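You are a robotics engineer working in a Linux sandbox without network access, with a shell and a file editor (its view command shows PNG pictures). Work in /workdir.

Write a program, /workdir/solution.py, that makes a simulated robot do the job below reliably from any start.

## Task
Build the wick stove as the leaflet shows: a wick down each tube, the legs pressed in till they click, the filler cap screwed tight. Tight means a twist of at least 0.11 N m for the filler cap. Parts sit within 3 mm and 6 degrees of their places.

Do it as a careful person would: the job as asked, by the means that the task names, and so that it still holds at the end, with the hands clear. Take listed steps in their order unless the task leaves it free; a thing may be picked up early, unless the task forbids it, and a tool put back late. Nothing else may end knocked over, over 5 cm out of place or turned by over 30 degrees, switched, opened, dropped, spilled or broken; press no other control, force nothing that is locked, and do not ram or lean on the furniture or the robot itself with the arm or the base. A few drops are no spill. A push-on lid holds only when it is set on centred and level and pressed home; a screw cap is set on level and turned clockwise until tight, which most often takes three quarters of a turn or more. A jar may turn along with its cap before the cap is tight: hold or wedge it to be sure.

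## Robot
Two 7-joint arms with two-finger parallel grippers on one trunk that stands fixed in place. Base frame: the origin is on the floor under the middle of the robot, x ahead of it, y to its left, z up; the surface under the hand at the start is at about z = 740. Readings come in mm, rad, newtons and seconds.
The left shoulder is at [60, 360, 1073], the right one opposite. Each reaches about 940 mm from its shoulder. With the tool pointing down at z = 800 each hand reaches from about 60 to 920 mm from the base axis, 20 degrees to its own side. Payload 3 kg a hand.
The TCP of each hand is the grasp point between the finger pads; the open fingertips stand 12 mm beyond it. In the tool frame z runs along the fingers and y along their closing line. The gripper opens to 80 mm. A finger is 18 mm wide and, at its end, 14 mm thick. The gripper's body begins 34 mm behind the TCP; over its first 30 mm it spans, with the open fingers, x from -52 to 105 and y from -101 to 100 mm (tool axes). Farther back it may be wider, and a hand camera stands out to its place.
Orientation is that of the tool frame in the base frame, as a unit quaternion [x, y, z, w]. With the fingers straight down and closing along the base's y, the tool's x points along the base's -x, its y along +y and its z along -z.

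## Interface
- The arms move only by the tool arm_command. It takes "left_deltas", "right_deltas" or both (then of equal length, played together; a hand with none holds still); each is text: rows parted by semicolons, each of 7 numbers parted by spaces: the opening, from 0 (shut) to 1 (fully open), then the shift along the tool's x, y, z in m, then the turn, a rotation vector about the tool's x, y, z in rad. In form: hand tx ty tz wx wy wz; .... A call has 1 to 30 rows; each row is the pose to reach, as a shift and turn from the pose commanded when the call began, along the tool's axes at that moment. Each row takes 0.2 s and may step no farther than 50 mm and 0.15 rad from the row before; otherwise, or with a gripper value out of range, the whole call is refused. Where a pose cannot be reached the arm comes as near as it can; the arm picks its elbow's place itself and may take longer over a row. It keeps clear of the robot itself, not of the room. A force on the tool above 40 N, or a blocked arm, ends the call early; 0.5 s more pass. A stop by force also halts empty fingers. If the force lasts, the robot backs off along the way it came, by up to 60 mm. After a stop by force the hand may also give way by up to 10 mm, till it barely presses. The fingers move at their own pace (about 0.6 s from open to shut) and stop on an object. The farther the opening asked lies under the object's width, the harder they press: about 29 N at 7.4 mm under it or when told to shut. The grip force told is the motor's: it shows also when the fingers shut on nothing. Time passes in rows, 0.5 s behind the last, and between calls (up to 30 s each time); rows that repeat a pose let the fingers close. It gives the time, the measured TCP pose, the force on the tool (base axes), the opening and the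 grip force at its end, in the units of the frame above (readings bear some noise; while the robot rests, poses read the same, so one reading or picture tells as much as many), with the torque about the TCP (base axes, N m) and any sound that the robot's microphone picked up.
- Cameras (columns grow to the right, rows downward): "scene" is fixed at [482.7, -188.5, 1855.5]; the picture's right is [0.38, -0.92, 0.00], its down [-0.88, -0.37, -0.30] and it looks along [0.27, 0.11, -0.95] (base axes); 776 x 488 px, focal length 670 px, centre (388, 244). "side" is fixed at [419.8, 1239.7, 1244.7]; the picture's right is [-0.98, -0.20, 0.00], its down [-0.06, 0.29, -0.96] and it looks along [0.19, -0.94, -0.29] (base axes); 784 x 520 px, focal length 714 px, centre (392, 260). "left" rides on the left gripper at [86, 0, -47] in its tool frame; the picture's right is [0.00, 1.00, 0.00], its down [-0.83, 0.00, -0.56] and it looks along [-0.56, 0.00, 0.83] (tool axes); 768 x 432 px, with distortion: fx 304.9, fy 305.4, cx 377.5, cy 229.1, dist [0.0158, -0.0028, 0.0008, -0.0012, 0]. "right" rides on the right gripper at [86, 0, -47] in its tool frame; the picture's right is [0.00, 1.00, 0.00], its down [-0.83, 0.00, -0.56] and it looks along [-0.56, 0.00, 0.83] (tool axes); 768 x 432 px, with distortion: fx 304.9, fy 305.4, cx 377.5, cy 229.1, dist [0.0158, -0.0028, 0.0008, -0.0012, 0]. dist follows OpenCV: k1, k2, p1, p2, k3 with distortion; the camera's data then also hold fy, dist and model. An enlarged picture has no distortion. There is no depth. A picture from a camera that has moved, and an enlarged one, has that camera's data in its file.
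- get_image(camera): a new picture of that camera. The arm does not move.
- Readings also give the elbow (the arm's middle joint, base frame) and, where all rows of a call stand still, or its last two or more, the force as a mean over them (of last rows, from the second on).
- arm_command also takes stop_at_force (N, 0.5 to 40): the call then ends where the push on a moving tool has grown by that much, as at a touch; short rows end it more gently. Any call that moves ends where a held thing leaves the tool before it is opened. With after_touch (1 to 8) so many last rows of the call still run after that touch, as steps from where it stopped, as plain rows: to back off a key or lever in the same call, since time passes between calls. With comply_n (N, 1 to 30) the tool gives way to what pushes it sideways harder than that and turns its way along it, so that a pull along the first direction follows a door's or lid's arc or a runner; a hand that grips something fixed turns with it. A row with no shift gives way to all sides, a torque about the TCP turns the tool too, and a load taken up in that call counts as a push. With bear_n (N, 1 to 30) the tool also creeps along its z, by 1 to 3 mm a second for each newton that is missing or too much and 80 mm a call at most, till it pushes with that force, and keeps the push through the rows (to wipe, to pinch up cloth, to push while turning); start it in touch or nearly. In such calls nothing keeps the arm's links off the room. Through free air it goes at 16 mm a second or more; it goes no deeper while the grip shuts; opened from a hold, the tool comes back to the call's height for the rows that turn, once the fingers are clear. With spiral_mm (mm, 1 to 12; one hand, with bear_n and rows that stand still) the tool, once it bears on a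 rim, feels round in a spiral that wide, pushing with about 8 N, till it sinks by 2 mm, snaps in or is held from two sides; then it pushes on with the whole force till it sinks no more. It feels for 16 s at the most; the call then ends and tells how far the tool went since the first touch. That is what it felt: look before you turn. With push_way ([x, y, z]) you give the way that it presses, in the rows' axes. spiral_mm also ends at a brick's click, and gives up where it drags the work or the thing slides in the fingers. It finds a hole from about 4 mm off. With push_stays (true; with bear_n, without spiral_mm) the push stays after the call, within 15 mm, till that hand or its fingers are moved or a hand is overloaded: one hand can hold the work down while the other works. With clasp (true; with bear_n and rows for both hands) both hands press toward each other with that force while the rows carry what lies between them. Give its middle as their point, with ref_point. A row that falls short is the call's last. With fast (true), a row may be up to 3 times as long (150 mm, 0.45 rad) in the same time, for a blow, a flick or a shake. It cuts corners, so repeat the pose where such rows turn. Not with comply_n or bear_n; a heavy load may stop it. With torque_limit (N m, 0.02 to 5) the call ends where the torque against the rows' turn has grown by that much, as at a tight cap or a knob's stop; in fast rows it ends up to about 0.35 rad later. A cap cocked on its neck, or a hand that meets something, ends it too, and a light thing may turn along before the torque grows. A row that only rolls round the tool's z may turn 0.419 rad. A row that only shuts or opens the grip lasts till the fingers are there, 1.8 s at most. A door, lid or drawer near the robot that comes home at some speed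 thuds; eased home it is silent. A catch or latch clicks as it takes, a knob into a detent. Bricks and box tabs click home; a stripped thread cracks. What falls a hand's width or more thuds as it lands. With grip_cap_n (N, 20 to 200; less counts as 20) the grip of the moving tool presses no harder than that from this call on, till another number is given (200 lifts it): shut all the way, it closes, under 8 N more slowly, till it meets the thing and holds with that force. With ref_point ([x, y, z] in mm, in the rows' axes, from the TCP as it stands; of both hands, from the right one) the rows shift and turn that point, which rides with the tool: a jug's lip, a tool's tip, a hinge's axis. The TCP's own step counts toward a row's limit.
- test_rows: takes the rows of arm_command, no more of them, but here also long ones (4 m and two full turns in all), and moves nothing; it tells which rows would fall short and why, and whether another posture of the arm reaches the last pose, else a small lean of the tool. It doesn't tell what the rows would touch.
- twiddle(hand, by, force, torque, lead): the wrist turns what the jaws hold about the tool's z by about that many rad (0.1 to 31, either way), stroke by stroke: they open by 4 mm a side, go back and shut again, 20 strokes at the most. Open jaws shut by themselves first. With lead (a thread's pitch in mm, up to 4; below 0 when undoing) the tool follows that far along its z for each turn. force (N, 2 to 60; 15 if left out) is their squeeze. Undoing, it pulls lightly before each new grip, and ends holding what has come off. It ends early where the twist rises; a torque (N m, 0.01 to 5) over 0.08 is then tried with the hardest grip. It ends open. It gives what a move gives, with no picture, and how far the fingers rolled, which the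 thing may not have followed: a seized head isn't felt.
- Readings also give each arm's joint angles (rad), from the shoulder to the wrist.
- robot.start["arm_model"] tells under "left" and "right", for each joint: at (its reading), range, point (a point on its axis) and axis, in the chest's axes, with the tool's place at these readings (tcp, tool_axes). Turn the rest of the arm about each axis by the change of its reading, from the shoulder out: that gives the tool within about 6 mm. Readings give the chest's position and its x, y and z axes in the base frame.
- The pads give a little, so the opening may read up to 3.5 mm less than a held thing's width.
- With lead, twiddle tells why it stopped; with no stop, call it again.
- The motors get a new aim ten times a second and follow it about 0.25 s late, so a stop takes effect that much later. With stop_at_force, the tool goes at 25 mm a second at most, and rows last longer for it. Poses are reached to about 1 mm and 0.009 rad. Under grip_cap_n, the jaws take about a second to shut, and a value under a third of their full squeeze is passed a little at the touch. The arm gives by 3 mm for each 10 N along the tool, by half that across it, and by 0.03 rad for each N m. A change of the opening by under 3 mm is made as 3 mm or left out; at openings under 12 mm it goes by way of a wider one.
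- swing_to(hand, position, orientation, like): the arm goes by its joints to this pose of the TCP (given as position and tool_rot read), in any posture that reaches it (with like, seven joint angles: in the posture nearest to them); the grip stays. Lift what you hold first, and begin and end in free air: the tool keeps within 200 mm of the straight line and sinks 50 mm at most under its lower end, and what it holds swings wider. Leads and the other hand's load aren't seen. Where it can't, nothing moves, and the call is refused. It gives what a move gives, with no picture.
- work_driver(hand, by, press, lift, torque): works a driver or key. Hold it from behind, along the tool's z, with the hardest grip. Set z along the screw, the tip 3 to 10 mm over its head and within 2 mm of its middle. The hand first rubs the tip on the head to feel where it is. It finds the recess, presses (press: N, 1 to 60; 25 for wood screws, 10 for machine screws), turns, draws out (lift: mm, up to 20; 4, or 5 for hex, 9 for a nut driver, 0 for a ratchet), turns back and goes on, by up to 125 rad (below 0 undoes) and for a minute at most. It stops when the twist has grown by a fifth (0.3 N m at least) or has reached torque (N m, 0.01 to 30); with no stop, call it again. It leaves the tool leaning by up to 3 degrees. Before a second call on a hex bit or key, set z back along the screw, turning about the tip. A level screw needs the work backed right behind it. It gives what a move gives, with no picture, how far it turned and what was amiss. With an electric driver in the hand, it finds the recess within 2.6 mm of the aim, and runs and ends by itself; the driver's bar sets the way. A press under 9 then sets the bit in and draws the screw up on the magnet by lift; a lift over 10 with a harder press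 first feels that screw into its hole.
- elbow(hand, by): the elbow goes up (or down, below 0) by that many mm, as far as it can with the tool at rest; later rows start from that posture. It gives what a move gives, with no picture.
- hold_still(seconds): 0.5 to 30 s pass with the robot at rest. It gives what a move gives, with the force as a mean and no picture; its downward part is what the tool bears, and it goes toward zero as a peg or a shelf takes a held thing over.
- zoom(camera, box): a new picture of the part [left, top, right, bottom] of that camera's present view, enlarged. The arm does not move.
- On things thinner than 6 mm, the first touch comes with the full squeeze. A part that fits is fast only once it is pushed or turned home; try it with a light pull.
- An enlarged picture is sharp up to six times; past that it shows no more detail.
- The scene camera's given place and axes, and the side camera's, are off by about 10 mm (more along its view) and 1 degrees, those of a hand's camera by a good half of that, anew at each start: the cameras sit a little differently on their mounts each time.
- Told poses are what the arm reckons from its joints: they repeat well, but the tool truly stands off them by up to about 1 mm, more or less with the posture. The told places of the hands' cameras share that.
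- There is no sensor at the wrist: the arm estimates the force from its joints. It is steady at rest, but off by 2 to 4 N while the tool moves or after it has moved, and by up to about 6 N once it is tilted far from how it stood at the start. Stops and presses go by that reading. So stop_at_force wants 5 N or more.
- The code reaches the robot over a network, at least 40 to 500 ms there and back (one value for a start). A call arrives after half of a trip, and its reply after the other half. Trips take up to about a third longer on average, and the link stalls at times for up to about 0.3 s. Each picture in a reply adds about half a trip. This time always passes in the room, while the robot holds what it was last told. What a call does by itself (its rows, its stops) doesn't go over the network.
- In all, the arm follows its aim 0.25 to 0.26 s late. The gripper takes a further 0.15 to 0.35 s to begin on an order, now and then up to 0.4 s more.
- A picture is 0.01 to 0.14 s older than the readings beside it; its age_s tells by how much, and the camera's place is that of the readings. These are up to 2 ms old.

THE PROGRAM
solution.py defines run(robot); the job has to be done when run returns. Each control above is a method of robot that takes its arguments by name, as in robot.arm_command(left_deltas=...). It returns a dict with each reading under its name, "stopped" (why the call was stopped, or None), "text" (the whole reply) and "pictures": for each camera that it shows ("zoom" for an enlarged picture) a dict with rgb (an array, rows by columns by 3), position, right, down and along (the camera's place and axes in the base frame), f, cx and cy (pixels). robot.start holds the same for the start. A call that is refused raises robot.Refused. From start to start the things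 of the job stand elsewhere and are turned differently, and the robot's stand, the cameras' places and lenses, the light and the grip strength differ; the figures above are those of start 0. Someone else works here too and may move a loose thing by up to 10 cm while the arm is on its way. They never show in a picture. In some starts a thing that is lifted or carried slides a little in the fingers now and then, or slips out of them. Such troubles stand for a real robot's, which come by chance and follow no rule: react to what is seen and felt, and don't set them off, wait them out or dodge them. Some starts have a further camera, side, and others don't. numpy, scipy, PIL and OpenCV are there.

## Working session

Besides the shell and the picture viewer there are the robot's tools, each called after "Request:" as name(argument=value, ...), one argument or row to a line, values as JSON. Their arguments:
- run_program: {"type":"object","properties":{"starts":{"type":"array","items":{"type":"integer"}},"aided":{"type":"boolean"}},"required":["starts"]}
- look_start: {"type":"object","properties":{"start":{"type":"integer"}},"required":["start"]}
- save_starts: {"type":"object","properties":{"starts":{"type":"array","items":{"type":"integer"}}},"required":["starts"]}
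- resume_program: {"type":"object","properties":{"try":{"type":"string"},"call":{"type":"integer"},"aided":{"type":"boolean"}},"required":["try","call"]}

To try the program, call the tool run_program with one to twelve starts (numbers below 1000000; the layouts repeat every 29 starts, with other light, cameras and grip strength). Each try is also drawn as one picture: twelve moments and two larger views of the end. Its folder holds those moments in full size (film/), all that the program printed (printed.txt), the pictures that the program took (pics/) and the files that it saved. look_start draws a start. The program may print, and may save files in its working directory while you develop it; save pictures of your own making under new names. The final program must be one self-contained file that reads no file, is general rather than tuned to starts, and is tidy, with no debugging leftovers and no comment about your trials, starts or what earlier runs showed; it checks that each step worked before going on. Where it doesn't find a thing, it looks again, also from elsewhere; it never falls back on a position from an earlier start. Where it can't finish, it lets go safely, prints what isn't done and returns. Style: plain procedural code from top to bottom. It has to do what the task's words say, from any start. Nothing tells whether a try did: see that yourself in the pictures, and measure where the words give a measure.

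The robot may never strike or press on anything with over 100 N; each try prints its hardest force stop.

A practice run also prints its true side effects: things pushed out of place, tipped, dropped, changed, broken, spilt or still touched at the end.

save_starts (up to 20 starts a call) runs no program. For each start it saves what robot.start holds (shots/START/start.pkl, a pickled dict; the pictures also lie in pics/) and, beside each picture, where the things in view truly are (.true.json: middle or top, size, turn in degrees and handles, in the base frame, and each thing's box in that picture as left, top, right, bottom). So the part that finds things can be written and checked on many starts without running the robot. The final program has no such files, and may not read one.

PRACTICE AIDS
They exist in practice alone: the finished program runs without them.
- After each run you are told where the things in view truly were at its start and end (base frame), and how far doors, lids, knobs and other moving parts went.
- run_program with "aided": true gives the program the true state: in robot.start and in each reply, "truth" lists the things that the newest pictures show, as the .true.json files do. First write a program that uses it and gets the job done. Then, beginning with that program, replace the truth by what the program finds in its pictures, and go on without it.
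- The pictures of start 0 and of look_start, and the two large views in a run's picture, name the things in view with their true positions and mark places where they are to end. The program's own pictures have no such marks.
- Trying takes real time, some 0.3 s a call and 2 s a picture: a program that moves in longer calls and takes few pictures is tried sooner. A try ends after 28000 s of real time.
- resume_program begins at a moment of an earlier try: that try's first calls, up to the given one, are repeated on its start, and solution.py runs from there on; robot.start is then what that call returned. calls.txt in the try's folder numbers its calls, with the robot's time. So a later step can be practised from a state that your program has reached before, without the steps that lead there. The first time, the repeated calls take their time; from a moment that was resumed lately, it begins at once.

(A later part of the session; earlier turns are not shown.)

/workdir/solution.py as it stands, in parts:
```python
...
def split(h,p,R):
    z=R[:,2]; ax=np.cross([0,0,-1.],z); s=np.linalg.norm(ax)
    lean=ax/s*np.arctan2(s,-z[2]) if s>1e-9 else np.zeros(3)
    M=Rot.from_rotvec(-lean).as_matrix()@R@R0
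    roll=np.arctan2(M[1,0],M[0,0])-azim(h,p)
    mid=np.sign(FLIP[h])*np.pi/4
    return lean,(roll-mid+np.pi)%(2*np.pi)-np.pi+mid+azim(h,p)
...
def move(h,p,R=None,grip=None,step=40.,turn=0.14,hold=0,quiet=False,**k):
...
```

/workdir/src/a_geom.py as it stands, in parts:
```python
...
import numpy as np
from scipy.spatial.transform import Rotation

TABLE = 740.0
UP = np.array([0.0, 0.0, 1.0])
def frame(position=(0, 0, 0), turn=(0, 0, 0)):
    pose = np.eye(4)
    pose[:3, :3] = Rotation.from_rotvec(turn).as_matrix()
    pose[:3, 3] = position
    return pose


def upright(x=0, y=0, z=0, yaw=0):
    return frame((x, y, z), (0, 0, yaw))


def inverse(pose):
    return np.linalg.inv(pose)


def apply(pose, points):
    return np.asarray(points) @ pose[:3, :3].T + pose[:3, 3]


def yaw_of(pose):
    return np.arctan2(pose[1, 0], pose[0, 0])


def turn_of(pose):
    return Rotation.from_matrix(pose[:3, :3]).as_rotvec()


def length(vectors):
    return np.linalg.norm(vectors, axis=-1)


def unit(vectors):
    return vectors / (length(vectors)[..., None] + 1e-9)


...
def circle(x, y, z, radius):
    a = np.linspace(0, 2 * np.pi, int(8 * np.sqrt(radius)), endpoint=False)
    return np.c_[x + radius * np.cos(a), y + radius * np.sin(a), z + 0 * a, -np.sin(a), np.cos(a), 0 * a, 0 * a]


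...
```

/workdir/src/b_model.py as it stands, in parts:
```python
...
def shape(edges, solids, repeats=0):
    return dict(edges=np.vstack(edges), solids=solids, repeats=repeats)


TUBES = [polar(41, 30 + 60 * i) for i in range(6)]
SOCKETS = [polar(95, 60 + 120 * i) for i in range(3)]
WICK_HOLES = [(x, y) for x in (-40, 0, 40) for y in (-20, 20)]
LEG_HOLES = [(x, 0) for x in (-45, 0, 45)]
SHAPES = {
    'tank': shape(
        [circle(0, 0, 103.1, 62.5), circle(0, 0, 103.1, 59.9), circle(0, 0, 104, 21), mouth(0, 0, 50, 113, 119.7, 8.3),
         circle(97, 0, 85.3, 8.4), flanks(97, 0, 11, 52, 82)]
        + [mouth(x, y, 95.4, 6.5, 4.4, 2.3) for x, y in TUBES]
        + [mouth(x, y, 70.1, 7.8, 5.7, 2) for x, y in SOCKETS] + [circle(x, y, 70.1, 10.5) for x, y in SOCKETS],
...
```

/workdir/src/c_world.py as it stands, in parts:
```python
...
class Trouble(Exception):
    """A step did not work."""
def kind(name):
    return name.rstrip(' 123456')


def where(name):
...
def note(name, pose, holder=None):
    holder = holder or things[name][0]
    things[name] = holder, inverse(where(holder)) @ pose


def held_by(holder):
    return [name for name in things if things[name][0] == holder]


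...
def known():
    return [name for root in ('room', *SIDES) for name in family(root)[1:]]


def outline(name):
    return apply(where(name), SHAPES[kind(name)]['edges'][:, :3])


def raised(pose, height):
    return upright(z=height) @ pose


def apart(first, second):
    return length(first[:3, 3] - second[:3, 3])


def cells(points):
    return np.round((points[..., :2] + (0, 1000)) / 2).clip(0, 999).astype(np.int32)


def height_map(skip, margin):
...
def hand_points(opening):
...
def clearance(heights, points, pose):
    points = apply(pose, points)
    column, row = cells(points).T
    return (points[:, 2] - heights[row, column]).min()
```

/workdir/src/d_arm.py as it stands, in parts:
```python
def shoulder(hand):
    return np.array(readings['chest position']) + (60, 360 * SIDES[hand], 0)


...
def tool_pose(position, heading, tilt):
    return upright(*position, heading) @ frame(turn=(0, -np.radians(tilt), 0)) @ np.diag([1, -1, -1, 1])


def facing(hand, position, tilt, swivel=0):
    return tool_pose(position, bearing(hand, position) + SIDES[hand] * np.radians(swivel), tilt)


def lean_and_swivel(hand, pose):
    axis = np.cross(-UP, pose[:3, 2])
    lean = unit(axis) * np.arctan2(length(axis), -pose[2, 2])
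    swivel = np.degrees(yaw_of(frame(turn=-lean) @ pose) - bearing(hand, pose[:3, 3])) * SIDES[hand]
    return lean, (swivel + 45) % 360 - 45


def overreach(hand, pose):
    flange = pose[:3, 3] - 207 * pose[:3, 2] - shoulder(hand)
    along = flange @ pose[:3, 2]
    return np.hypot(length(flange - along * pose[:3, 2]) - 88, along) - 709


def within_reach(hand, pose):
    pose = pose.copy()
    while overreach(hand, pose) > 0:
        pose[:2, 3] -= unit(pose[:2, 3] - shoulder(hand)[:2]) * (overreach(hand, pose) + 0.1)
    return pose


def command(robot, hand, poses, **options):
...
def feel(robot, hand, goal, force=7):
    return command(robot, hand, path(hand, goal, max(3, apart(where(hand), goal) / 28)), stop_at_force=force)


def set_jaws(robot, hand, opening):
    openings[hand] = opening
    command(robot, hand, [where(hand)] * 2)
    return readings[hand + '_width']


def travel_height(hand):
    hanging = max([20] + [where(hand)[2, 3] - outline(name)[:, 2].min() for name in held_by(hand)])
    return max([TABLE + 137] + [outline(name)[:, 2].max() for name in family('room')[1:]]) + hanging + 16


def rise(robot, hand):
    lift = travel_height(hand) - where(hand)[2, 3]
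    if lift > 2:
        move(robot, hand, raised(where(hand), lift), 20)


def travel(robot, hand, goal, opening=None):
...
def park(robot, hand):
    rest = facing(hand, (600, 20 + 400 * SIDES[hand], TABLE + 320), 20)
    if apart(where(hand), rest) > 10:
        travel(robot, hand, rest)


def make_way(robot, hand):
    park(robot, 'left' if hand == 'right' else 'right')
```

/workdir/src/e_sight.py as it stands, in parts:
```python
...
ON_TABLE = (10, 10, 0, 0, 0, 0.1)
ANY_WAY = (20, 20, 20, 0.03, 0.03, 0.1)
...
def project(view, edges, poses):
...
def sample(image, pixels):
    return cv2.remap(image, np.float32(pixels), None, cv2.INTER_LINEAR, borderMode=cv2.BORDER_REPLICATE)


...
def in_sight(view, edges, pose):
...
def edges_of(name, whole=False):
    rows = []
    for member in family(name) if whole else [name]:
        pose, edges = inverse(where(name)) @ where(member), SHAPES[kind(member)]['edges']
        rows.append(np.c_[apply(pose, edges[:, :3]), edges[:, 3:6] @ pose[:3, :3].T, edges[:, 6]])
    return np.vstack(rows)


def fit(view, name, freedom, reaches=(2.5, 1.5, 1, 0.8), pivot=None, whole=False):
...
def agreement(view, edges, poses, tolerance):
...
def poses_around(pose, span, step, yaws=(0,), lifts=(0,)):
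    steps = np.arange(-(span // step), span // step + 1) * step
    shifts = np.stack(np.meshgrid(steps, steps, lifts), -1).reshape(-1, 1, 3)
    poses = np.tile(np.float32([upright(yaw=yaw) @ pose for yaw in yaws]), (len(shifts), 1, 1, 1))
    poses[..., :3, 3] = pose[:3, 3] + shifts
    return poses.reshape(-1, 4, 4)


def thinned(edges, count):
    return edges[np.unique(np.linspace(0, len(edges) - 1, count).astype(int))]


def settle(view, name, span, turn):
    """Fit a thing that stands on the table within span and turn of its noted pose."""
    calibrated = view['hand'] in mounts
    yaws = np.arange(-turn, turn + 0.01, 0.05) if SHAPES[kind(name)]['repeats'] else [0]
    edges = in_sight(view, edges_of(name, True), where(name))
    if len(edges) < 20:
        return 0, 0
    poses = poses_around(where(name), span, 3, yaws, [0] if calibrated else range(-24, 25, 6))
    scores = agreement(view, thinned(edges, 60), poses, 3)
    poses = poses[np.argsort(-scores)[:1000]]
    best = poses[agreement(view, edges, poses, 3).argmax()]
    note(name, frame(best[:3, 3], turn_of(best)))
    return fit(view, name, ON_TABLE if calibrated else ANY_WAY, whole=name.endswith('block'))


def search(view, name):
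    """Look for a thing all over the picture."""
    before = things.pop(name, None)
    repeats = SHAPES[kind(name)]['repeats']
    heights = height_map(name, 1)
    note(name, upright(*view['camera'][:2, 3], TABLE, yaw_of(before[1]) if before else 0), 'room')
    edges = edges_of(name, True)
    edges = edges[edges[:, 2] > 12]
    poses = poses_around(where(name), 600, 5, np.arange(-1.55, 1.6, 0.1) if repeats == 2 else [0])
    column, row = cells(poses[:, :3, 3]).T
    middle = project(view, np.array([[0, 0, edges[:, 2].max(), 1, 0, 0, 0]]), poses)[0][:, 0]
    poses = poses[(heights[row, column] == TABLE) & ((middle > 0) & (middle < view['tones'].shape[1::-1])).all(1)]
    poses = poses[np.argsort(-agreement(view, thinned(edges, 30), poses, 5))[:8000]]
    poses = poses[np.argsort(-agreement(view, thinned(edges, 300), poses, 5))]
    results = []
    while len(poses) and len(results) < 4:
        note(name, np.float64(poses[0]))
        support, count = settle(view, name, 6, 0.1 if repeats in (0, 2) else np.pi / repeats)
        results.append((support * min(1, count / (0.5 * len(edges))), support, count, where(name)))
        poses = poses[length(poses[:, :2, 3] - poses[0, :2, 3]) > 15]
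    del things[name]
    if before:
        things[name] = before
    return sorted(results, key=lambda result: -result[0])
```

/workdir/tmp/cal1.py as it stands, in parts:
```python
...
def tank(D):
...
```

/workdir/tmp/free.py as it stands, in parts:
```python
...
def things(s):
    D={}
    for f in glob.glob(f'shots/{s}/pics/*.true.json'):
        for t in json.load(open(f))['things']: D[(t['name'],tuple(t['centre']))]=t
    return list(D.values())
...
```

```bash
cd /workdir && python - <<'E'
s=open('src/e_sight.py').read()
i=s.index('def search(')
s=s[:i]+'''def colour_fits(view, name):
    if kind(name) not in COLOURS:
        return True
    spots, low, high = COLOURS[kind(name)]
    spots = in_sight(view, spots, where(name))
    if not len(spots):
        return False
    tones = sample(view['tones'], project(view, spots, where(name))[0][None])[0]
    colour = np.median(np.c_[tones[:, 0] / np.median(view['tones'][..., 0]), tones[:, 1:] / tones[:, :1]], 0)
    return bool(((colour > low) & (colour < high)).all())


def find_neck(view):
    """Of the three ways in which the tank fits the picture, take the one that puts the filler neck right."""
    pose, scores = where('tank'), []
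    for third in range(3):
        note('tank', pose @ upright(yaw=third * 2 * np.pi / 3))
        edges = in_sight(view, NECK, where('tank'))
        scores.append(agreement(view, edges, where('tank')[None], 1)[0] if len(edges) > len(NECK) / 2 else 0)
    note('tank', pose @ upright(yaw=np.argmax(scores) * 2 * np.pi / 3))
    return max(scores) > 0.45


def search(view, name):
    """Look for a thing all over the picture and note where it stands."""
    repeats = SHAPES[kind(name)]['repeats']
    heights = height_map(name, 1)
    before = things[name]
    note(name, upright(*view['camera'][:2, 3], TABLE, yaw_of(before[1])), 'room')
    edges = edges_of(name, True)
    edges = edges[edges[:, 2] > 12]
    poses = poses_around(where(name), 600, 5, np.arange(-1.55, 1.6, 0.1) if repeats == 2 else [0])
    column, row = cells(poses[:, :3, 3]).T
    middle = project(view, np.array([[0, 0, edges[:, 2].max(), 1, 0, 0, 0]]), poses)[0][:, 0]
    poses = poses[(heights[row, column] == TABLE) & ((middle > 0) & (middle < view['tones'].shape[1::-1])).all(1)]
    for count in (30, 300):
        poses = poses[np.argsort(-agreement(view, thinned(edges, count), poses, 5))[:8000]] if len(poses) else poses
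    best, best_support = before, 0.62
    for _ in range(4):
        if len(poses):
            note(name, np.float64(poses[0]))
            support, count = settle(view, name, 6, 0.1 if repeats in (0, 2) else np.pi / 3)
            support *= min(1, count / (0.5 * len(edges_of(name)))) * colour_fits(view, name)
            if support > best_support and (name != 'tank' or held_by(name) or find_neck(view)):
                best, best_support = things[name], support
            poses = poses[length(poses[:, :2, 3] - poses[0, :2, 3]) > 15]
    things[name] = best
    return best is not before
'''
s=s.replace("    edges = in_sight(view, edges_of(name, True), where(name))\n    if len(edges) < 20","    edges = in_sight(view, edges_of(name, True), where(name))\n    if len(edges) < 20")
s=s.replace("return fit(view, name, ON_TABLE if calibrated else ANY_WAY, whole=name.endswith('block'))","if not calibrated:\n        fit(view, name, ANY_WAY, (5, 4, 3))\n    return fit(view, name, ON_TABLE if calibrated else ANY_WAY, whole=name.endswith('block'))")
open('src/e_sight.py','w').write(s)
s=open('src/b_model.py').read()
s=s.replace("circle(97, 0, 85.3, 8.4), flanks","NECK, flanks").replace("SHAPES = {","NECK = circle(97, 0, 85.3, 8.4)\nSHAPES = {")
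s+='''COLOURS = {
    'tank': (circle(0, 0, 50, 108), (0, -9, -9), (9, -0.2, 9)),
    'ring': (circle(0, 0, 14, 95), (0, -9, -9), (0.8, 0.22, 9)),
    'large sleeve': (circle(0, 0, 70.4, 55.3), (0.6, -0.25, -9), (9, 0.2, 9)),
    'small sleeve': (circle(0, 0, 70, 20), (0.6, -0.25, -9), (9, 0.16, 9)),
    'cap': (circle(0, 0, 21, 14), (0.4, 0.18, 0.45), (9, 9, 9)),
}
'''
open('src/b_model.py','w').write(s)
E
sed -i 's/^from scipy.spatial.transform import Rotation/from scipy.optimize import least_squares\nfrom scipy.spatial.transform import Rotation/' src/a_geom.py
cat > src/f_look.py <<'E'


LOOKOUTS = [('left', 620, 230), ('right', 620, -230), ('left', 780, 300), ('right', 760, -300),
            ('left', 560, 420), ('left', 560, 60), ('right', 560, -380), ('right', 730, -60)]


def find(robot, names, hands=tuple(SIDES)):
    for hand, x, y in LOOKOUTS:
        if hand in hands and set(names) - set(known()):
            make_way(robot, hand)
            travel(robot, hand, facing(hand, (x, y, TABLE + 350), 36), None if held_by(hand) else 80)
            view = take_view(robot, hand)
            for name in names:
                if name not in known():
                    search(view, name)
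    if set(names) - set(known()):
        raise Trouble('not found: ' + ', '.join(set(names) - set(known())))


def lose(name):
    things[name] = 'nowhere', where(name)


def confirm(view, name):
    before = things[name]
    support, count = settle(view, name, 9 if view['hand'] in mounts else 30, 0.1)
    if support < 0.55:
        things[name] = before
    return support >= 0.55


def look(robot, hand, name, detail=None):
    """Measure a thing on the table anew. Give the view if the thing still stands where it was noted."""
    before = where(name)
    view = take_view(robot, hand, outline(name) if detail is None else detail)
    if confirm(view, name):
        return view if apart(before, where(name)) < 4 or hand not in mounts else None
    lose(name)
    if not search(take_view(robot, hand), name):
        find(robot, [name], list(mounts) or [hand])
    return None


def calibrate(robot, hand):
    """Work out how the hand's camera sits on its mount, from views of the tank from three sides."""
    plate = upright(z=100)
    for _ in range(4):
        make_way(robot, hand)
        sightings = []
        for tilt, swivel, back, height in ((30, 0, 35, 200), (0, 90, 0, 205), (0, 180, 0, 205)):
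            spot = where('tank')[:3, 3] + UP * height
            spot[:2] -= unit(spot[:2] - shoulder(hand)[:2]) * back
            travel(robot, hand, within_reach(hand, facing(hand, spot, tilt, swivel)), 80)
            view = look(robot, hand, 'tank')
            if not view:
                break
            sightings.append((view['camera'], inverse(view['camera']) @ where('tank') @ plate))
        if len(sightings) < 3:
            continue
        guess = [0, 0, 0, 0, 0, 0, *where('tank')[:2, 3], yaw_of(where('tank'))]
        result = least_squares(mismatch, guess, x_scale='jac', args=(sightings, plate))
        if abs(result.fun).max() < 1.5:
            mounts[hand] = frame(result.x[:3], result.x[3:6])
            note('tank', upright(*result.x[6:8], TABLE, result.x[8]))
            return
    raise Trouble(f'the {hand} camera could not be calibrated')


def mismatch(values, sightings, plate):
    back = inverse(upright(*values[6:8], TABLE, values[8]) @ plate)
    errors = [back @ camera @ frame(values[:3], values[3:6]) @ seen for camera, seen in sightings]
    return np.ravel([(*error[:3, 3], *turn_of(error) * 200) for error in errors])
E
cat > src/g_job.py <<'E'


WICKS = [f'wick {i + 1}' for i in range(6)]
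LEGS = [f'leg {i + 1}' for i in range(3)]
ALL_ROUND = [upright(yaw=np.radians(angle)) for angle in range(0, 360, 10)]
GRIPS = {
    'tank': dict(width=47, opening=64, poses=[tool_pose((0, 0, 109 + tilt / 8), 0, tilt) for tilt in (0, 15, 30)]),
    'cap': dict(width=31, opening=46, poses=[tool_pose((0, 0, 19), 0, 0)]),
    'wick': dict(width=7, opening=22, poses=[tool_pose((0, 0, 60), 0, tilt) for tilt in (20, 30, 10)]),
    'small sleeve': dict(width=55, opening=72, poses=[tool_pose((0, 0, 62), 0, tilt) for tilt in (20, 30, 10, 0)]),
    'large sleeve': dict(width=4, opening=15, poses=[tool_pose((0, y, 64), 0, tilt)
                                                     for tilt in (20, 30, 40) for y in (-55.3, 55.3)]),
    'leg': dict(width=11, opening=26, poses=[tool_pose((0, 0, 106), 0, tilt) for tilt in (20, 30, 10)]),
    'ring': dict(width=5, opening=22, poses=[tool_pose((56, 0, 26), np.pi, tilt) for tilt in (10, 0, 20, 30)]
                 + [tool_pose((56, 0, 26), 0, tilt) for tilt in (0, -15)]),
}
SEATS = {
    'cap': upright(97, 0, 77.3, np.pi / 4),
    **{name: upright(x, y, 50) for name, (x, y) in zip(WICKS, TUBES)},
    'small sleeve': upright(z=95.4),
    'large sleeve': upright(z=95.4),
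    **{name: upright(x, y, 50) for name, (x, y) in zip(LEGS, SOCKETS)},
    'ring': upright(z=167.5),
}
ENTRY = {'cap': 9, 'wick': 46, 'small sleeve': 18, 'large sleeve': 18, 'leg': 20, 'ring': 14}


def turns_of(name):
    return ALL_ROUND[::12] if name == 'ring' else ALL_ROUND


def strain(hand, pose):
    lean, swivel = lean_and_swivel(hand, pose)
    spare = -max(overreach(hand, pose), overreach(hand, raised(pose, 70)))
    outward = pose[:2, 2] @ unit(pose[:2, 3] - shoulder(hand)[:2])
    if spare < 2 or not -17 < swivel < 287 or pose[1, 3] * SIDES[hand] < -170 or outward < 0.8 * length(lean) - 0.22:
        return np.inf
    return 0.3 * max(0, 20 - spare) + 0.02 * abs(swivel) + 20 * (length(lean) - outward)


def crowding(maps, points, pose):
    tight, roomy = (clearance(heights, points, pose) for heights in maps)
    return 20 * max(0, 3 - tight) + 0.5 * min(20, max(0, 10 - roomy))


def best_pose(hand, poses, maps, opening):
    points = hand_points(opening)
    costs = [strain(hand, pose) for pose in poses]
    costs = [cost + crowding(maps, points, pose) if cost < np.inf else cost for cost, pose in zip(costs, poses)]
    return min(costs), int(np.argmin(costs))


def seats_of(hand, name):
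    if name != 'cap':
        return [SEATS[name] @ turn for turn in turns_of(name)]
    seats = [SEATS[name] @ turn for turn in ALL_ROUND[::18]]
    halfway = [where('tank') @ seat @ tool_pose((0, 0, 0), -np.pi / 4, 0) for seat in seats]
    return [seats[np.argmin([abs(lean_and_swivel(hand, pose)[1] - 135) for pose in halfway])]]


def plan_grip(name):
    """Choose the hand and the grip that suit both where the part is and where it goes."""
    grips, maps, plans = GRIPS[kind(name)], [height_map(name, margin) for margin in (3, 13)], []
    for hand in SIDES:
        for rank, grip in enumerate(grips['poses']):
            choices = [turn @ grip for turn in turns_of(name)]
            taking, best = best_pose(hand, [where(name) @ choice for choice in choices], maps, grips['opening'])
            setting = min(strain(hand, where('tank') @ seat @ grip) for seat in seats_of(hand, name))
            plans.append((taking + setting + rank - where(name)[1, 3] * SIDES[hand] / 30, hand, choices[best]))
    cost, hand, grip = min(plans, key=lambda plan: plan[0])
    if cost > 100:
        raise Trouble(f'no hand can take the {name} to its place')
    return hand, grip


def pick(robot, name):
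    stand = name if things[name][0] == 'room' else things[name][0]
    opening, width = GRIPS[kind(name)]['opening'], GRIPS[kind(name)]['width']
    for _ in range(6):
        hand, grip = plan_grip(name)
        make_way(robot, hand)
        goal = where(name) @ grip
        travel(robot, hand, raised(goal, travel_height(hand) - goal[2, 3]), opening)
        if not look(robot, hand, stand):
            continue
        near = raised(where(name) @ grip, outline(name)[:, 2].max() + 22 - goal[2, 3])
        move(robot, hand, near, 15)
        if not look(robot, hand, stand):
            continue
        if feel(robot, hand, where(name) @ grip, 8):
            raise Trouble(f'the fingers met something on the way to the {name}')
        if abs(set_jaws(robot, hand, 0) - width) > 2.5:
            raise Trouble(f'the fingers did not close on the {name}')
        note(name, where(name), hand)
        study(robot, hand, name, 'gripped')
        move(robot, hand, raised(where(hand), 30), 10)
        return hand
    raise Trouble(f'the {name} does not stay put')


def set_in(robot, hand, name):
    """Carry the part over its seat and line it up. Give the tool's pose with the part seated."""
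    maps, seats = [height_map(name, margin) for margin in (3, 13)], seats_of(hand, name)
    for _ in range(6):
        grip = inverse(things[name][1])
        cost, best = best_pose(hand, [where('tank') @ seat @ grip for seat in seats], maps, GRIPS[kind(name)]['opening'])
        if cost == np.inf:
            raise Trouble(f'the place of the {name} is out of reach')
        travel(robot, hand, raised(where('tank') @ seats[best] @ grip, ENTRY[kind(name)] + 30))
        study(robot, hand, name, 'over')
        if look(robot, hand, 'tank'):
            seated = where('tank') @ seats[best] @ inverse(things[name][1])
            move(robot, hand, raised(seated, ENTRY[kind(name)] + 6), 8)
            study(robot, hand, name, 'close')
            return seated
    raise Trouble('the tank does not stay put')


def lower(robot, hand, name, seated, stop=-3, slack=3):
    feel(robot, hand, raised(seated, stop))
    if where(hand)[2, 3] - seated[2, 3] > slack:
        raise Trouble(f'the {name} did not go in')


def let_go(robot, hand, name):
    note(name, where('tank') @ SEATS[name], 'tank')
    set_jaws(robot, hand, GRIPS[kind(name)]['opening'])
    rise(robot, hand)
    study(robot, hand, name, 'left')


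def screw(robot, hand):
    note('cap', where('tank') @ SEATS['cap'], 'tank')
    start, turned, stalls = where(hand), 0, 0
    for _ in range(20):
        set_jaws(robot, hand, 0)
        before = where(hand)
        stroke = [raised(before, -angle * 3 / (2 * np.pi)) @ upright(yaw=angle) for angle in np.linspace(0.13, 1.57, 12)]
        command(robot, hand, stroke, torque_limit=0.25)
        turn = yaw_of(inverse(before) @ where(hand))
        set_jaws(robot, hand, 40)
        turned, stalls = turned + turn, stalls + 1 if turn < 0.4 else 0
        if stalls == 2:
            return
        move(robot, hand, raised(start, -min(2.5, turned * 3 / (2 * np.pi))))
    raise Trouble('the cap did not get tight')


def press(robot, hand, name, seated):
    for force in (15, 22, 30):
        feel(robot, hand, raised(seated, -force / 2), force)
        if 'snap' in readings['text']:
            move(robot, hand, raised(where(hand), max(0, readings[hand + '_ft_force'][2]) * 0.3))
            return
    raise Trouble(f'the {name} did not click')


def fit_part(robot, name):
    hand = pick(robot, name)
    if name == 'cap':
        note(name, upright(*where(name)[:3, 3], yaw_of(where(hand))))
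    seated = set_in(robot, hand, name)
    if kind(name) == 'wick':
        lower(robot, hand, name, seated, 12, 25)
    else:
        lower(robot, hand, name, seated)
    if name == 'cap':
        screw(robot, hand)
    if kind(name) == 'leg' and 'snap' not in readings['text']:
        press(robot, hand, name, seated)
    let_go(robot, hand, name)


def stretch(tanks):
    """By how much the farthest seat would lie beyond easy reach, for each of these poses of the tank."""
    excess = []
    for name, seat in SEATS.items():
        if things[name][0] != 'tank':
            hand = 'left' if where(name)[1, 3] > 0 else 'right'
            easy = {'cap': 770, 'ring': 770, 'leg': 825}.get(kind(name), 830)
            excess.append(length((tanks @ seat)[..., :2, 3] - shoulder(hand)[:2]) - easy)
    return np.max(excess, 0)


def tank_spots():
    here = where('tank')
    others = np.vstack([outline(name) for name in held_by('room') if name != 'tank'])[::2, :2]
    spots = poses_around(here, 240, 10)
    spots = spots[spots[:, 0, 3] >= min(690, here[0, 3] - 1)]
    gaps = np.array([length(here[:2, 3] + part * (spots[:, None, :2, 3] - here[:2, 3]) - others).min(1) - 120
                     for part in np.linspace(0, 1, 9)])
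    spots = spots[gaps.min(0) >= min(20, gaps[0, 0] - 1)]
    spots = np.concatenate([spots @ turn for turn in ALL_ROUND])
    effort = length(spots[:, :2, 3] - here[:2, 3]) + 60 * length(spots[:, :2, 0] - here[:2, 0])
    if things['cap'][0] == 'room':
        effort += 10 * np.maximum(0, 180 - length(spots[:, :2, 3] - where('cap')[:2, 3]))
    return spots[np.argsort(20 * stretch(spots).clip(-8) + effort)]


def bring_tank_near(robot):
    """Slide and turn the tank by its boss until every seat is within easy reach."""
    for _ in range(5):
        spots = tank_spots()
        if stretch(where('tank')) < max(0, stretch(spots[0]) + 8):
            return
        hand = min(SIDES, key=lambda side: length(where('tank')[:3, 3] - shoulder(side)))
        grips = [turn @ grip for grip in GRIPS['tank']['poses'] for turn in ALL_ROUND]
        grips = [grip for grip in grips if strain(hand, where('tank') @ grip) < np.inf]
        if not grips:
            raise Trouble('the tank is out of reach')
        for spot in spots:
            costs = [strain(hand, where('tank') @ grip) + strain(hand, spot @ grip) for grip in grips]
            if min(costs) < np.inf:
                break
        grip = grips[np.argmin(costs)]
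        make_way(robot, hand)
        travel(robot, hand, raised(where('tank') @ grip, 35), GRIPS['tank']['opening'])
        if look(robot, hand, 'tank') and not feel(robot, hand, where('tank') @ grip, 8):
            if abs(set_jaws(robot, hand, 0) - GRIPS['tank']['width']) < 3:
                move(robot, hand, spot @ grip, 8)
                note('tank', upright(*spot[:3, 3], yaw_of(spot)))
            set_jaws(robot, hand, GRIPS['tank']['opening'])
        rise(robot, hand)
        look(robot, hand, 'tank')


def run(robot):
    readings.update(robot.start)
    openings.update(left=80, right=80)
    mounts.clear()
    things.update({name: ('nowhere', np.eye(4)) for name in SHAPES if name not in ('wick', 'leg')})
    things.update({name: ('wick block', upright(x, y, 6)) for name, (x, y) in zip(WICKS, WICK_HOLES)})
    things.update({name: ('leg block', upright(x, y, 6)) for name, (x, y) in zip(LEGS, LEG_HOLES)})
    find(robot, ['tank'])
    for hand in SIDES:
        calibrate(robot, hand)
    find(robot, held_by('nowhere'))
    bring_tank_near(robot)
    for name in SEATS:
        try:
            fit_part(robot, name)
        except Trouble as trouble:
            print(trouble)
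            for hand in SIDES:
                for held in held_by(hand):
                    lose(held)
                    set_jaws(robot, hand, GRIPS[kind(held)]['opening'])
                rise(robot, hand)
            study(robot, None, name, 'trouble')
    for hand in SIDES:
        park(robot, hand)
E
cat > src/z_dev.py <<'E'


# ---------------- development harness (not part of the final program) ----------------
import pickle as _pk, copy as _cp, traceback as _tb, time as _tm
_L = dict(views=[], truth=None, log=open('trace.txt', 'w'), n=0, tag='')
_TN = {'tank': 'stove tank', 'ring': 'pan ring', 'large sleeve': 'large burner sleeve', 'small sleeve': 'small burner sleeve',
       'cap': 'filler cap', 'leg block': 'leg block', 'wick block': 'wick block', 'wick': 'cotton wick', 'leg': 'stove leg'}
_HH = {'tank': 52, 'ring': 15.5, 'large sleeve': 35, 'small sleeve': 36, 'cap': 11, 'leg block': 15, 'wick block': 13, 'wick': 31.5, 'leg': 65.5}
def _t(*a): print('%3d %6.1f' % (_L['n'], readings.get('t', 0)), *a, file=_L['log'], flush=True)
def _r(x, n=1): return np.round(np.array(x, float), n).tolist()
class _Robot:
    def __init__(s, r): s._r = r; s.start = r.start; s.Refused = r.Refused
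    def __getattr__(s, name):
        def f(**k):
            r = getattr(s._r, name)(**k); _L['n'] += 1
            if r.get('pictures'): _L['truth'] = r.get('truth')
            else:
                h = k.get('hand') or ('left' if 'left_deltas' in k else 'right')
                if h + '_position' in r:
                    st = [x.name for x in _tb.extract_stack()[:-1] if x.name not in ('command', 'f', 'run', '_run')][-3:]
                    _t('/'.join(st), h[0], r[h + '_position'], 'F', r[h + '_ft_force'], 'Mz', r[h + '_moment'][2], 'w', r[h + '_width'], 'g', r[h + '_grasp_force'],
                       'q', _r(r[h + '_joint angles']), 'STOP ' + r['stopped'] if r['stopped'] else '', *[l for l in r['text'].split('\n') if 'heard' in l])
            return r
        return f
def _true(name):
    c = apply(where(name), [0, 0, _HH[kind(name)]]); T = [t for t in _L['truth'] or [] if t['name'] == _TN[kind(name)]]
    if not T: return None, None
    t = min(T, key=lambda t: length(t['centre'] - c)); return t, t['centre'] - c
def _err(name):
    if name not in known(): return 'lost'
    t, e = _true(name)
    return 'at %s' % _r(where(name)[:3, 3]) + (' true-est %s tilt %s' % (_r(e), t['tilt']) if t else '')
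_take = take_view
def take_view(robot, hand, points=None):
    v = _take(robot, hand, points)
    _L['views'].append(dict(n=_L['n'], hand=hand, things=_cp.deepcopy(things), mounts=dict(mounts), truth=_L['truth'], tag=_L['tag'],
                            stack=[x.name for x in _tb.extract_stack()[-6:-1]], readings={k: v for k, v in readings.items() if k not in ('pictures', 'truth', 'arm_model')}))
    _L['tag'] = ''
    return v
def _wrap(fn):
    def f(view, name, *a, **k):
        r = fn(view, name, *a, **k)
        if 'search' not in [x.name for x in _tb.extract_stack()]: _t('  ' + fn.__name__, name, _r(r, 2), _err(name))
        return r
    return f
settle, search = _wrap(settle), _wrap(search)
def study(robot, hand, name, tag):
    if hand is None:
        robot.get_image(camera='scene'); print([(t['centre'], t['tilt']) for t in _L['truth'] or [] if t['name'] == _TN[kind(name)]]); return
    _L['tag'] = (name, tag); take_view(robot, hand, outline(name)); _t('  study', name, tag, _err(name))
    t, e = _true(name)
    if t and (length(e[:2]) > 2.5 or abs(e[2] + 6 * (name == 'cap' and tag == 'left')) > 2 or t['tilt'] > 2): print(name, tag, _r(e), t['tilt'])
_run = run
def run(robot):
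    t0 = _tm.process_time()
    try: _run(_Robot(robot))
    except Exception: print(_tb.format_exc()[-700:])
    _pk.dump(_L['views'], open('views.pkl', 'wb')); print('cpu %.0f s, %d views' % (_tm.process_time() - t0, len(_L['views'])))
E
cat > build.sh <<'E'
cd /workdir; cat src/[a-y]_*.py > final.py; if [ "$1" = final ]; then cp final.py solution.py; else cat final.py src/z_dev.py $1 > solution.py; fi; python -m py_compile solution.py; wc -l final.py
E
bash build.sh
```

```text
841 final.py
```

Request:
run_program(
  starts=[1],
  aided=true,
)

```text
start 1: the program ran to its end; ended at 535 s after 340 calls; force stops 0; side effects: none; picture: runs/013_start1/film.png
truly, at the start (base frame, mm): stove tank middle [793.0, -55.0, 792.0], turned -92.0 degrees; cotton wick middle [631.0, 194.0, 777.0], turned -76.0 degrees; cotton wick middle [669.0, 204.0, 777.0], turned -76.0 degrees; cotton wick middle [640.0, 156.0, 777.0], turned -76.0 degrees; cotton wick middle [679.0, 165.0, 777.0], turned -76.0 degrees; cotton wick middle [650.0, 117.0, 777.0], turned -76.0 degrees; cotton wick middle [689.0, 126.0, 777.0], turned -76.0 degrees; small burner sleeve middle [659.0, 377.0, 776.0], turned 88.0 degrees; large burner sleeve middle [797.0, 173.0, 775.0], turned -81.0 degrees; pan ring middle [797.0, -365.0, 755.0], turned -73.0 degrees; filler cap middle [602.0, 32.0, 751.0], turned -156.0 degrees; stove leg middle [604.0, -275.0, 811.0], turned -83.0 degrees; stove leg middle [610.0, -320.0, 811.0], turned -83.0 degrees; stove leg middle [615.0, -365.0, 811.0], turned -83.0 degrees; leg block middle [610.0, -320.0, 755.0], turned -83.0 degrees; wick block middle [660.0, 160.0, 753.0], turned -76.0 degrees
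truly, at the end (base frame, mm): stove tank middle [697.0, -104.0, 792.0], turned -75.0 degrees; cotton wick middle [668.0, -133.0, 821.0], turned -94.0 degrees; cotton wick middle [708.0, -144.0, 821.0], turned 175.0 degrees; cotton wick middle [737.0, -115.0, 821.0], turned -85.0 degrees; cotton wick middle [726.0, -76.0, 821.0], turned -95.0 degrees; cotton wick middle [687.0, -65.0, 821.0], turned -85.0 degrees; cotton wick middle [658.0, -93.0, 821.0], turned -75.0 degrees; small burner sleeve middle [697.0, -104.0, 871.0], turned 51.0 degrees; large burner sleeve middle [698.0, -104.0, 870.0], turned -97.0 degrees; pan ring middle [696.0, -102.0, 924.0], turned 45.0 degrees; filler cap middle [603.0, -129.0, 823.0], turned 154.0 degrees; stove leg middle [672.0, -196.0, 856.0], turned -36.0 degrees; stove leg middle [789.0, -80.0, 856.0], turned -14.0 degrees; stove leg middle [630.0, -36.0, 856.0], turned -94.0 degrees; leg block middle [609.0, -320.0, 755.0], turned -83.0 degrees; wick block middle [660.0, 160.0, 753.0], turned -76.0 degrees
cpu 46 s, 108 views
```

View /workdir/runs/013_start1/film.png

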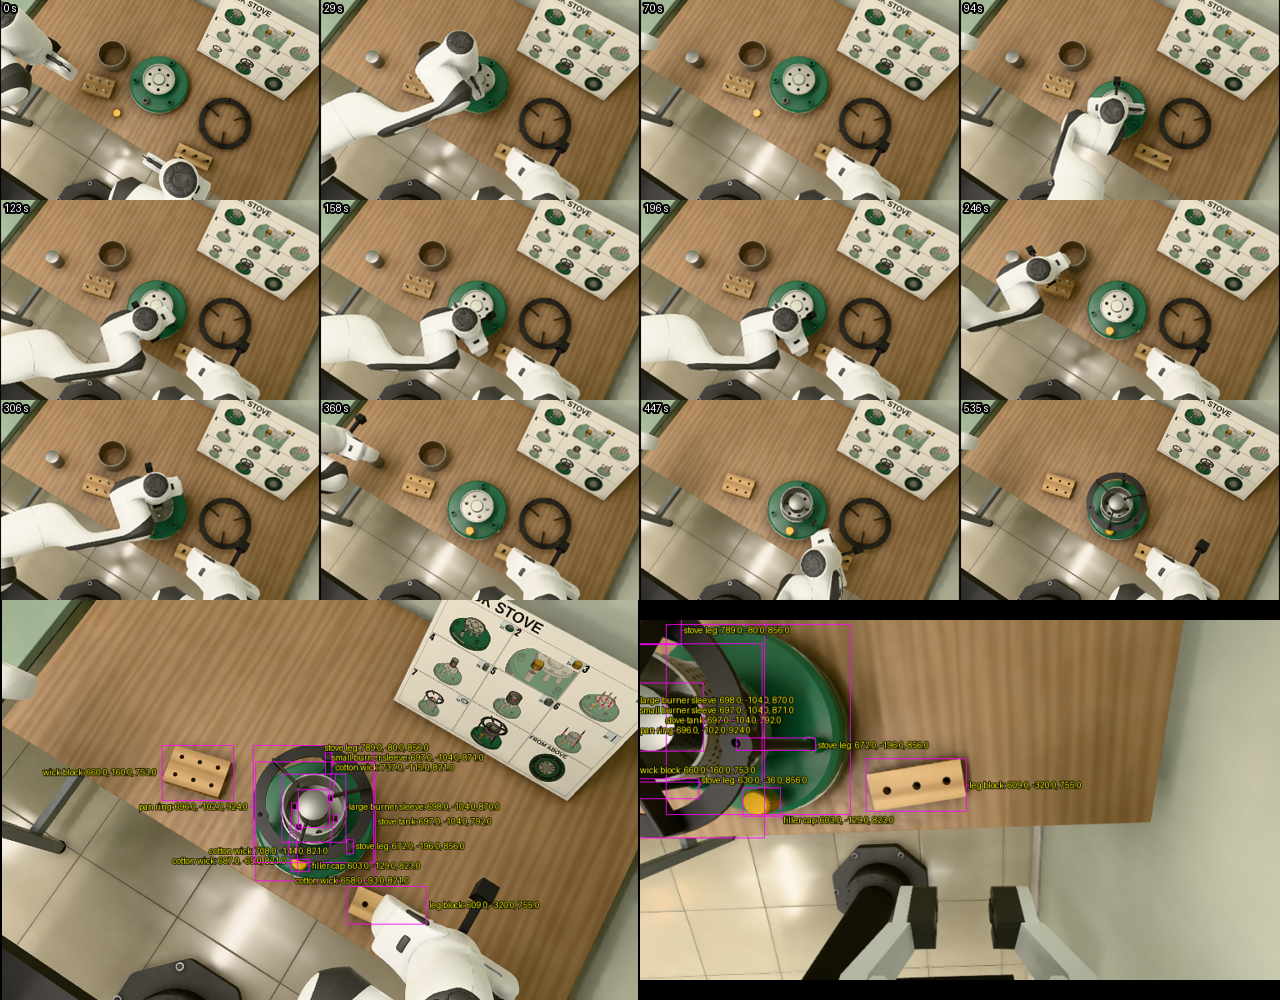

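```bash
cd /workdir; sed -e 's/stopped in row [0-9]* ([a-z]* hand): //; s/; the commanded pose.*//' runs/013_start1/trace.txt > tmp/tr.txt; grep -E 'settle' tmp/tr.txt | awk '{$2="";print}' | sed 's/at \[[^]]*\]//; s/settle//; s/tilt 0//; s/true-est//' | tr '\n' ';' | cut -c1-3000; echo; grep -E 'screw |STOP|heard' tmp/tr.txt | sed 's/q \[[^]]*\]//' | cut -c1-175
```

```text
7   tank [0.93, 781.0]   [2.9, 4.6, 5.3] ;9   tank [0.92, 671.0]   [-3.3, 4.3, 4.5] ;11   tank [0.93, 682.0]   [-4.6, -3.8, 4.4] ;14   tank [0.97, 781.0]   [-2.1, 1.4, 10.1] ;16   tank [0.93, 681.0]   [5.3, -1.7, 9.2] ;18   tank [0.94, 675.0]   [-0.5, -4.9, 9.2] ;27   tank [0.93, 628.0]   [0.9, -0.4, -0.0] ;33   tank [0.91, 722.0]   [0.1, -0.3, -0.0] ;36   cap [0.87, 93.0]   [-0.9, -0.6, -0.0] ;38   cap [0.84, 82.0]   [-0.6, -0.3, 0.0] ;47   tank [0.89, 342.0]   [-0.3, 0.2, 0.0] ;94   wick block [0.7, 477.0]   [0.1, -0.8, 0.0] ;96   wick block [0.68, 336.0]   [0.2, -0.4, 0.0] ;105   tank [0.93, 628.0]   [-0.3, -0.0, -0.0] ;113   wick block [0.7, 386.0]   [0.1, -0.1, 0.0] ;115   wick block [0.62, 194.0]   [0.4, -0.1, 0.0] ;124   tank [0.93, 516.0]   [-0.2, -0.5, 0.0] ;132   wick block [0.81, 383.0]   [0.4, -1.6, -0.0] ;134   wick block [0.7, 373.0]   [0.2, -0.7, 0.0] ;143   tank [0.93, 496.0]   [-0.2, -0.3, 0.0] ;151   wick block [0.77, 327.0]   [0.2, -0.7, 0.0] ;153   wick block [0.77, 255.0]   [0.5, -0.2, 0.0] ;162   tank [0.93, 504.0]   [-0.2, -0.0, 0.0] ;170   wick block [0.87, 278.0]   [1.0, -1.3, 0.0] ;172   wick block [0.82, 241.0]   [0.6, -0.5, -0.0] ;181   tank [0.89, 619.0]   [-0.2, -0.4, -0.0] ;189   wick block [0.9, 201.0]   [0.7, -1.2, 0.0] ;191   wick block [0.85, 147.0]   [0.8, 0.1, -0.0] ;200   tank [0.91, 656.0]   [-0.3, -0.2, 0.0] ;208   small sleeve [0.98, 61.0]   [-0.1, -0.5, 0.0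] ;210   small sleeve [0.85, 60.0]   [-0.3, 0.1, 0.0] ;219   tank [0.9, 460.0]   [-0.3, -0.6, -0.0] ;228   large sleeve [0.89, 175.0]   [0.2, -1.2, -0.0] ;230   large sleeve [0.86, 134.0]   [0.2, -0.0, -0.0] ;239   tank [0.92, 372.0]   [-0.3, -0.3, 0.0] ;249   leg block [0.85, 343.0]   [0.5, -0.9, 0.0] ;251   leg block [0.83, 327.0]   [0.9, -0.2, -0.0] ;260   tank [0.93, 343.0]   [0.2, -0.6, -0.0] ;270   leg block [0.92, 275.0]   [0.3, -0.0, -0.0] ;272   leg block [0.88, 263.0]   [1.1, -0.4, 0.0] ;281   tank [0.95, 261.0]   [0.3, -0.2, 0.0] ;292   leg block [0.92, 205.0]   [0.3, 0.8, -0.0] ;294   leg block [0.91, 205.0]   [0.2, 0.3, 0.0] ;303   tank [0.94, 247.0]   [-0.2, -0.9, -0.0] ;311   ring [0.87, 245.0]   [2.4, 1.0, -0.5] ;313   ring [0.47, 208.0]   [2.9, 0.6, -0.5] ;317   ring [0.88, 245.0]   [2.4, 0.3, -0.5] ;319   ring [0.55, 205.0]   [2.9, 0.6, -0.5] ;323   ring [0.87, 245.0]   [2.4, 0.3, -0.5] ;325   ring [0.76, 202.0]   [2.6, 0.3, -0.5] ;333   tank [0.87, 124.0]   [0.0, -0.4, 0.0] ;

 50  119.1 fit_part/lower/feel l [603.8, -128.3, 836.4] F [1.0, 1.4, 0.6] Mz 0.03 w 31.1 g 34.7  STOP the force on the tool changed by as much as was asked
 52  122.6 <module>/fit_part/screw l [603.7, -128.0, 835.6] F [0.1, 1.3, 0.5] Mz 0.08 w 31.1 g 34.7  
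 56  133.9 <module>/fit_part/screw l [603.3, -128.5, 834.8] F [-1.6, 1.3, -0.4] Mz 0.02 w 31.1 g 35.2  
 60  144.6 <module>/fit_part/screw l [603.9, -128.8, 834.2] F [-0.8, 0.1, -0.1] Mz 0.05 w 31.1 g 35.3  
 64  153.4 <module>/fit_part/screw l [603.0, -128.2, 833.0] F [-0.3, 1.9, 0.3] Mz 0.11 w 31.1 g 34.9  
 68  163.6 <module>/fit_part/screw l [603.8, -128.4, 833.2] F [0.0, 0.9, -0.5] Mz 0.03 w 31.1 g 35.3  
 72  172.7 <module>/fit_part/screw l [603.8, -128.7, 833.1] F [-3.7, 0.7, -0.5] Mz 0.01 w 31.1 g 34.7  
 76  181.7 <module>/fit_part/screw l [603.6, -128.3, 832.9] F [-2.1, -0.1, 1.0] Mz 0.16 w 31.1 g 35.1  
 80  191.3 <module>/fit_part/screw l [603.3, -128.8, 833.4] F [0.7, 1.0, 1.3] Mz 0.21 w 31.1 g 35.4  
 84  200.5 <module>/fit_part/screw l [603.6, -128.0, 833.9] F [-0.6, 1.7, 0.7] Mz -0.06 w 30.8 g 34.4  STOP the torque grew by the amount asked
 88  205.4 <module>/fit_part/screw l [603.7, -127.9, 833.6] F [-0.6, 0.8, 1.1] Mz -0.11 w 30.8 g 34.8  STOP the torque grew by the amount asked
263  430.4 fit_part/lower/feel r [673.0, -194.0, 897.4] F [2.5, 1.5, 1.5] Mz -0.09 w 10.8 g 35.3  STOP the force on the tool changed by as much as was asked
264  433.4 fit_part/press/feel r [672.7, -194.5, 896.0] F [2.5, 2.6, 0.9] Mz -0.14 w 10.8 g 34.7  STOP the force on the tool changed by as much as was asked
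285  460.4 fit_part/press/feel r [789.7, -79.3, 896.6] F [-3.4, 0.3, 17.8] Mz 0.09 w 10.8 g 34.6   heard: snap
306  485.7 fit_part/lower/feel r [629.4, -35.8, 896.1] F [0.0, 2.7, -1.9] Mz -0.11 w 10.8 g 35.4  STOP the force on the tool changed by as much as was asked
336  527.6 fit_part/lower/feel r [643.5, -117.3, 934.6] F [1.8, -0.7, -1.1] Mz -0.06 w 4.9 g 35.0  STOP the force on the tool changed by as much as was asked
```

```bash
cd /workdir && grep heard runs/013_start1/trace.txt | sed 's/q \[[^]]*\]//' | cut -c1-300; grep -o 'q \[[^]]*\]' runs/013_start1/trace.txt | python -c "
import sys,numpy as np
Q=np.array([eval(l[2:]) for l in sys.stdin]); print(Q.min(0),Q.max(0))"; du -sh runs/013_start1; df -h . | tail -1
```

```text
264  433.4 fit_part/press/feel r [672.7, -194.5, 896.0] F [2.5, 2.6, 0.9] Mz -0.14 w 10.8 g 34.7  STOP stopped in row 3 (right hand): the force on the tool changed by as much as was asked; the commanded pose now lies on the row's line, as far along as the tool got heard: snap
285  460.4 fit_part/press/feel r [789.7, -79.3, 896.6] F [-3.4, 0.3, 17.8] Mz 0.09 w 10.8 g 34.6   heard: snap
306  485.7 fit_part/lower/feel r [629.4, -35.8, 896.1] F [0.0, 2.7, -1.9] Mz -0.11 w 10.8 g 35.4  STOP stopped in row 10 (right hand): the force on the tool changed by as much as was asked; the commanded pose now lies on the row's line, as far along as the tool got heard: snap
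[-0.2 -0.2 -0.6  0.8 -0.6  0.  -3.5] [ 0.9  1.2  0.3  2.4  0.5  1.3 -0.1]
49M	runs/013_start1
/dev/vda        252G  2.0G   80G   3% /
```

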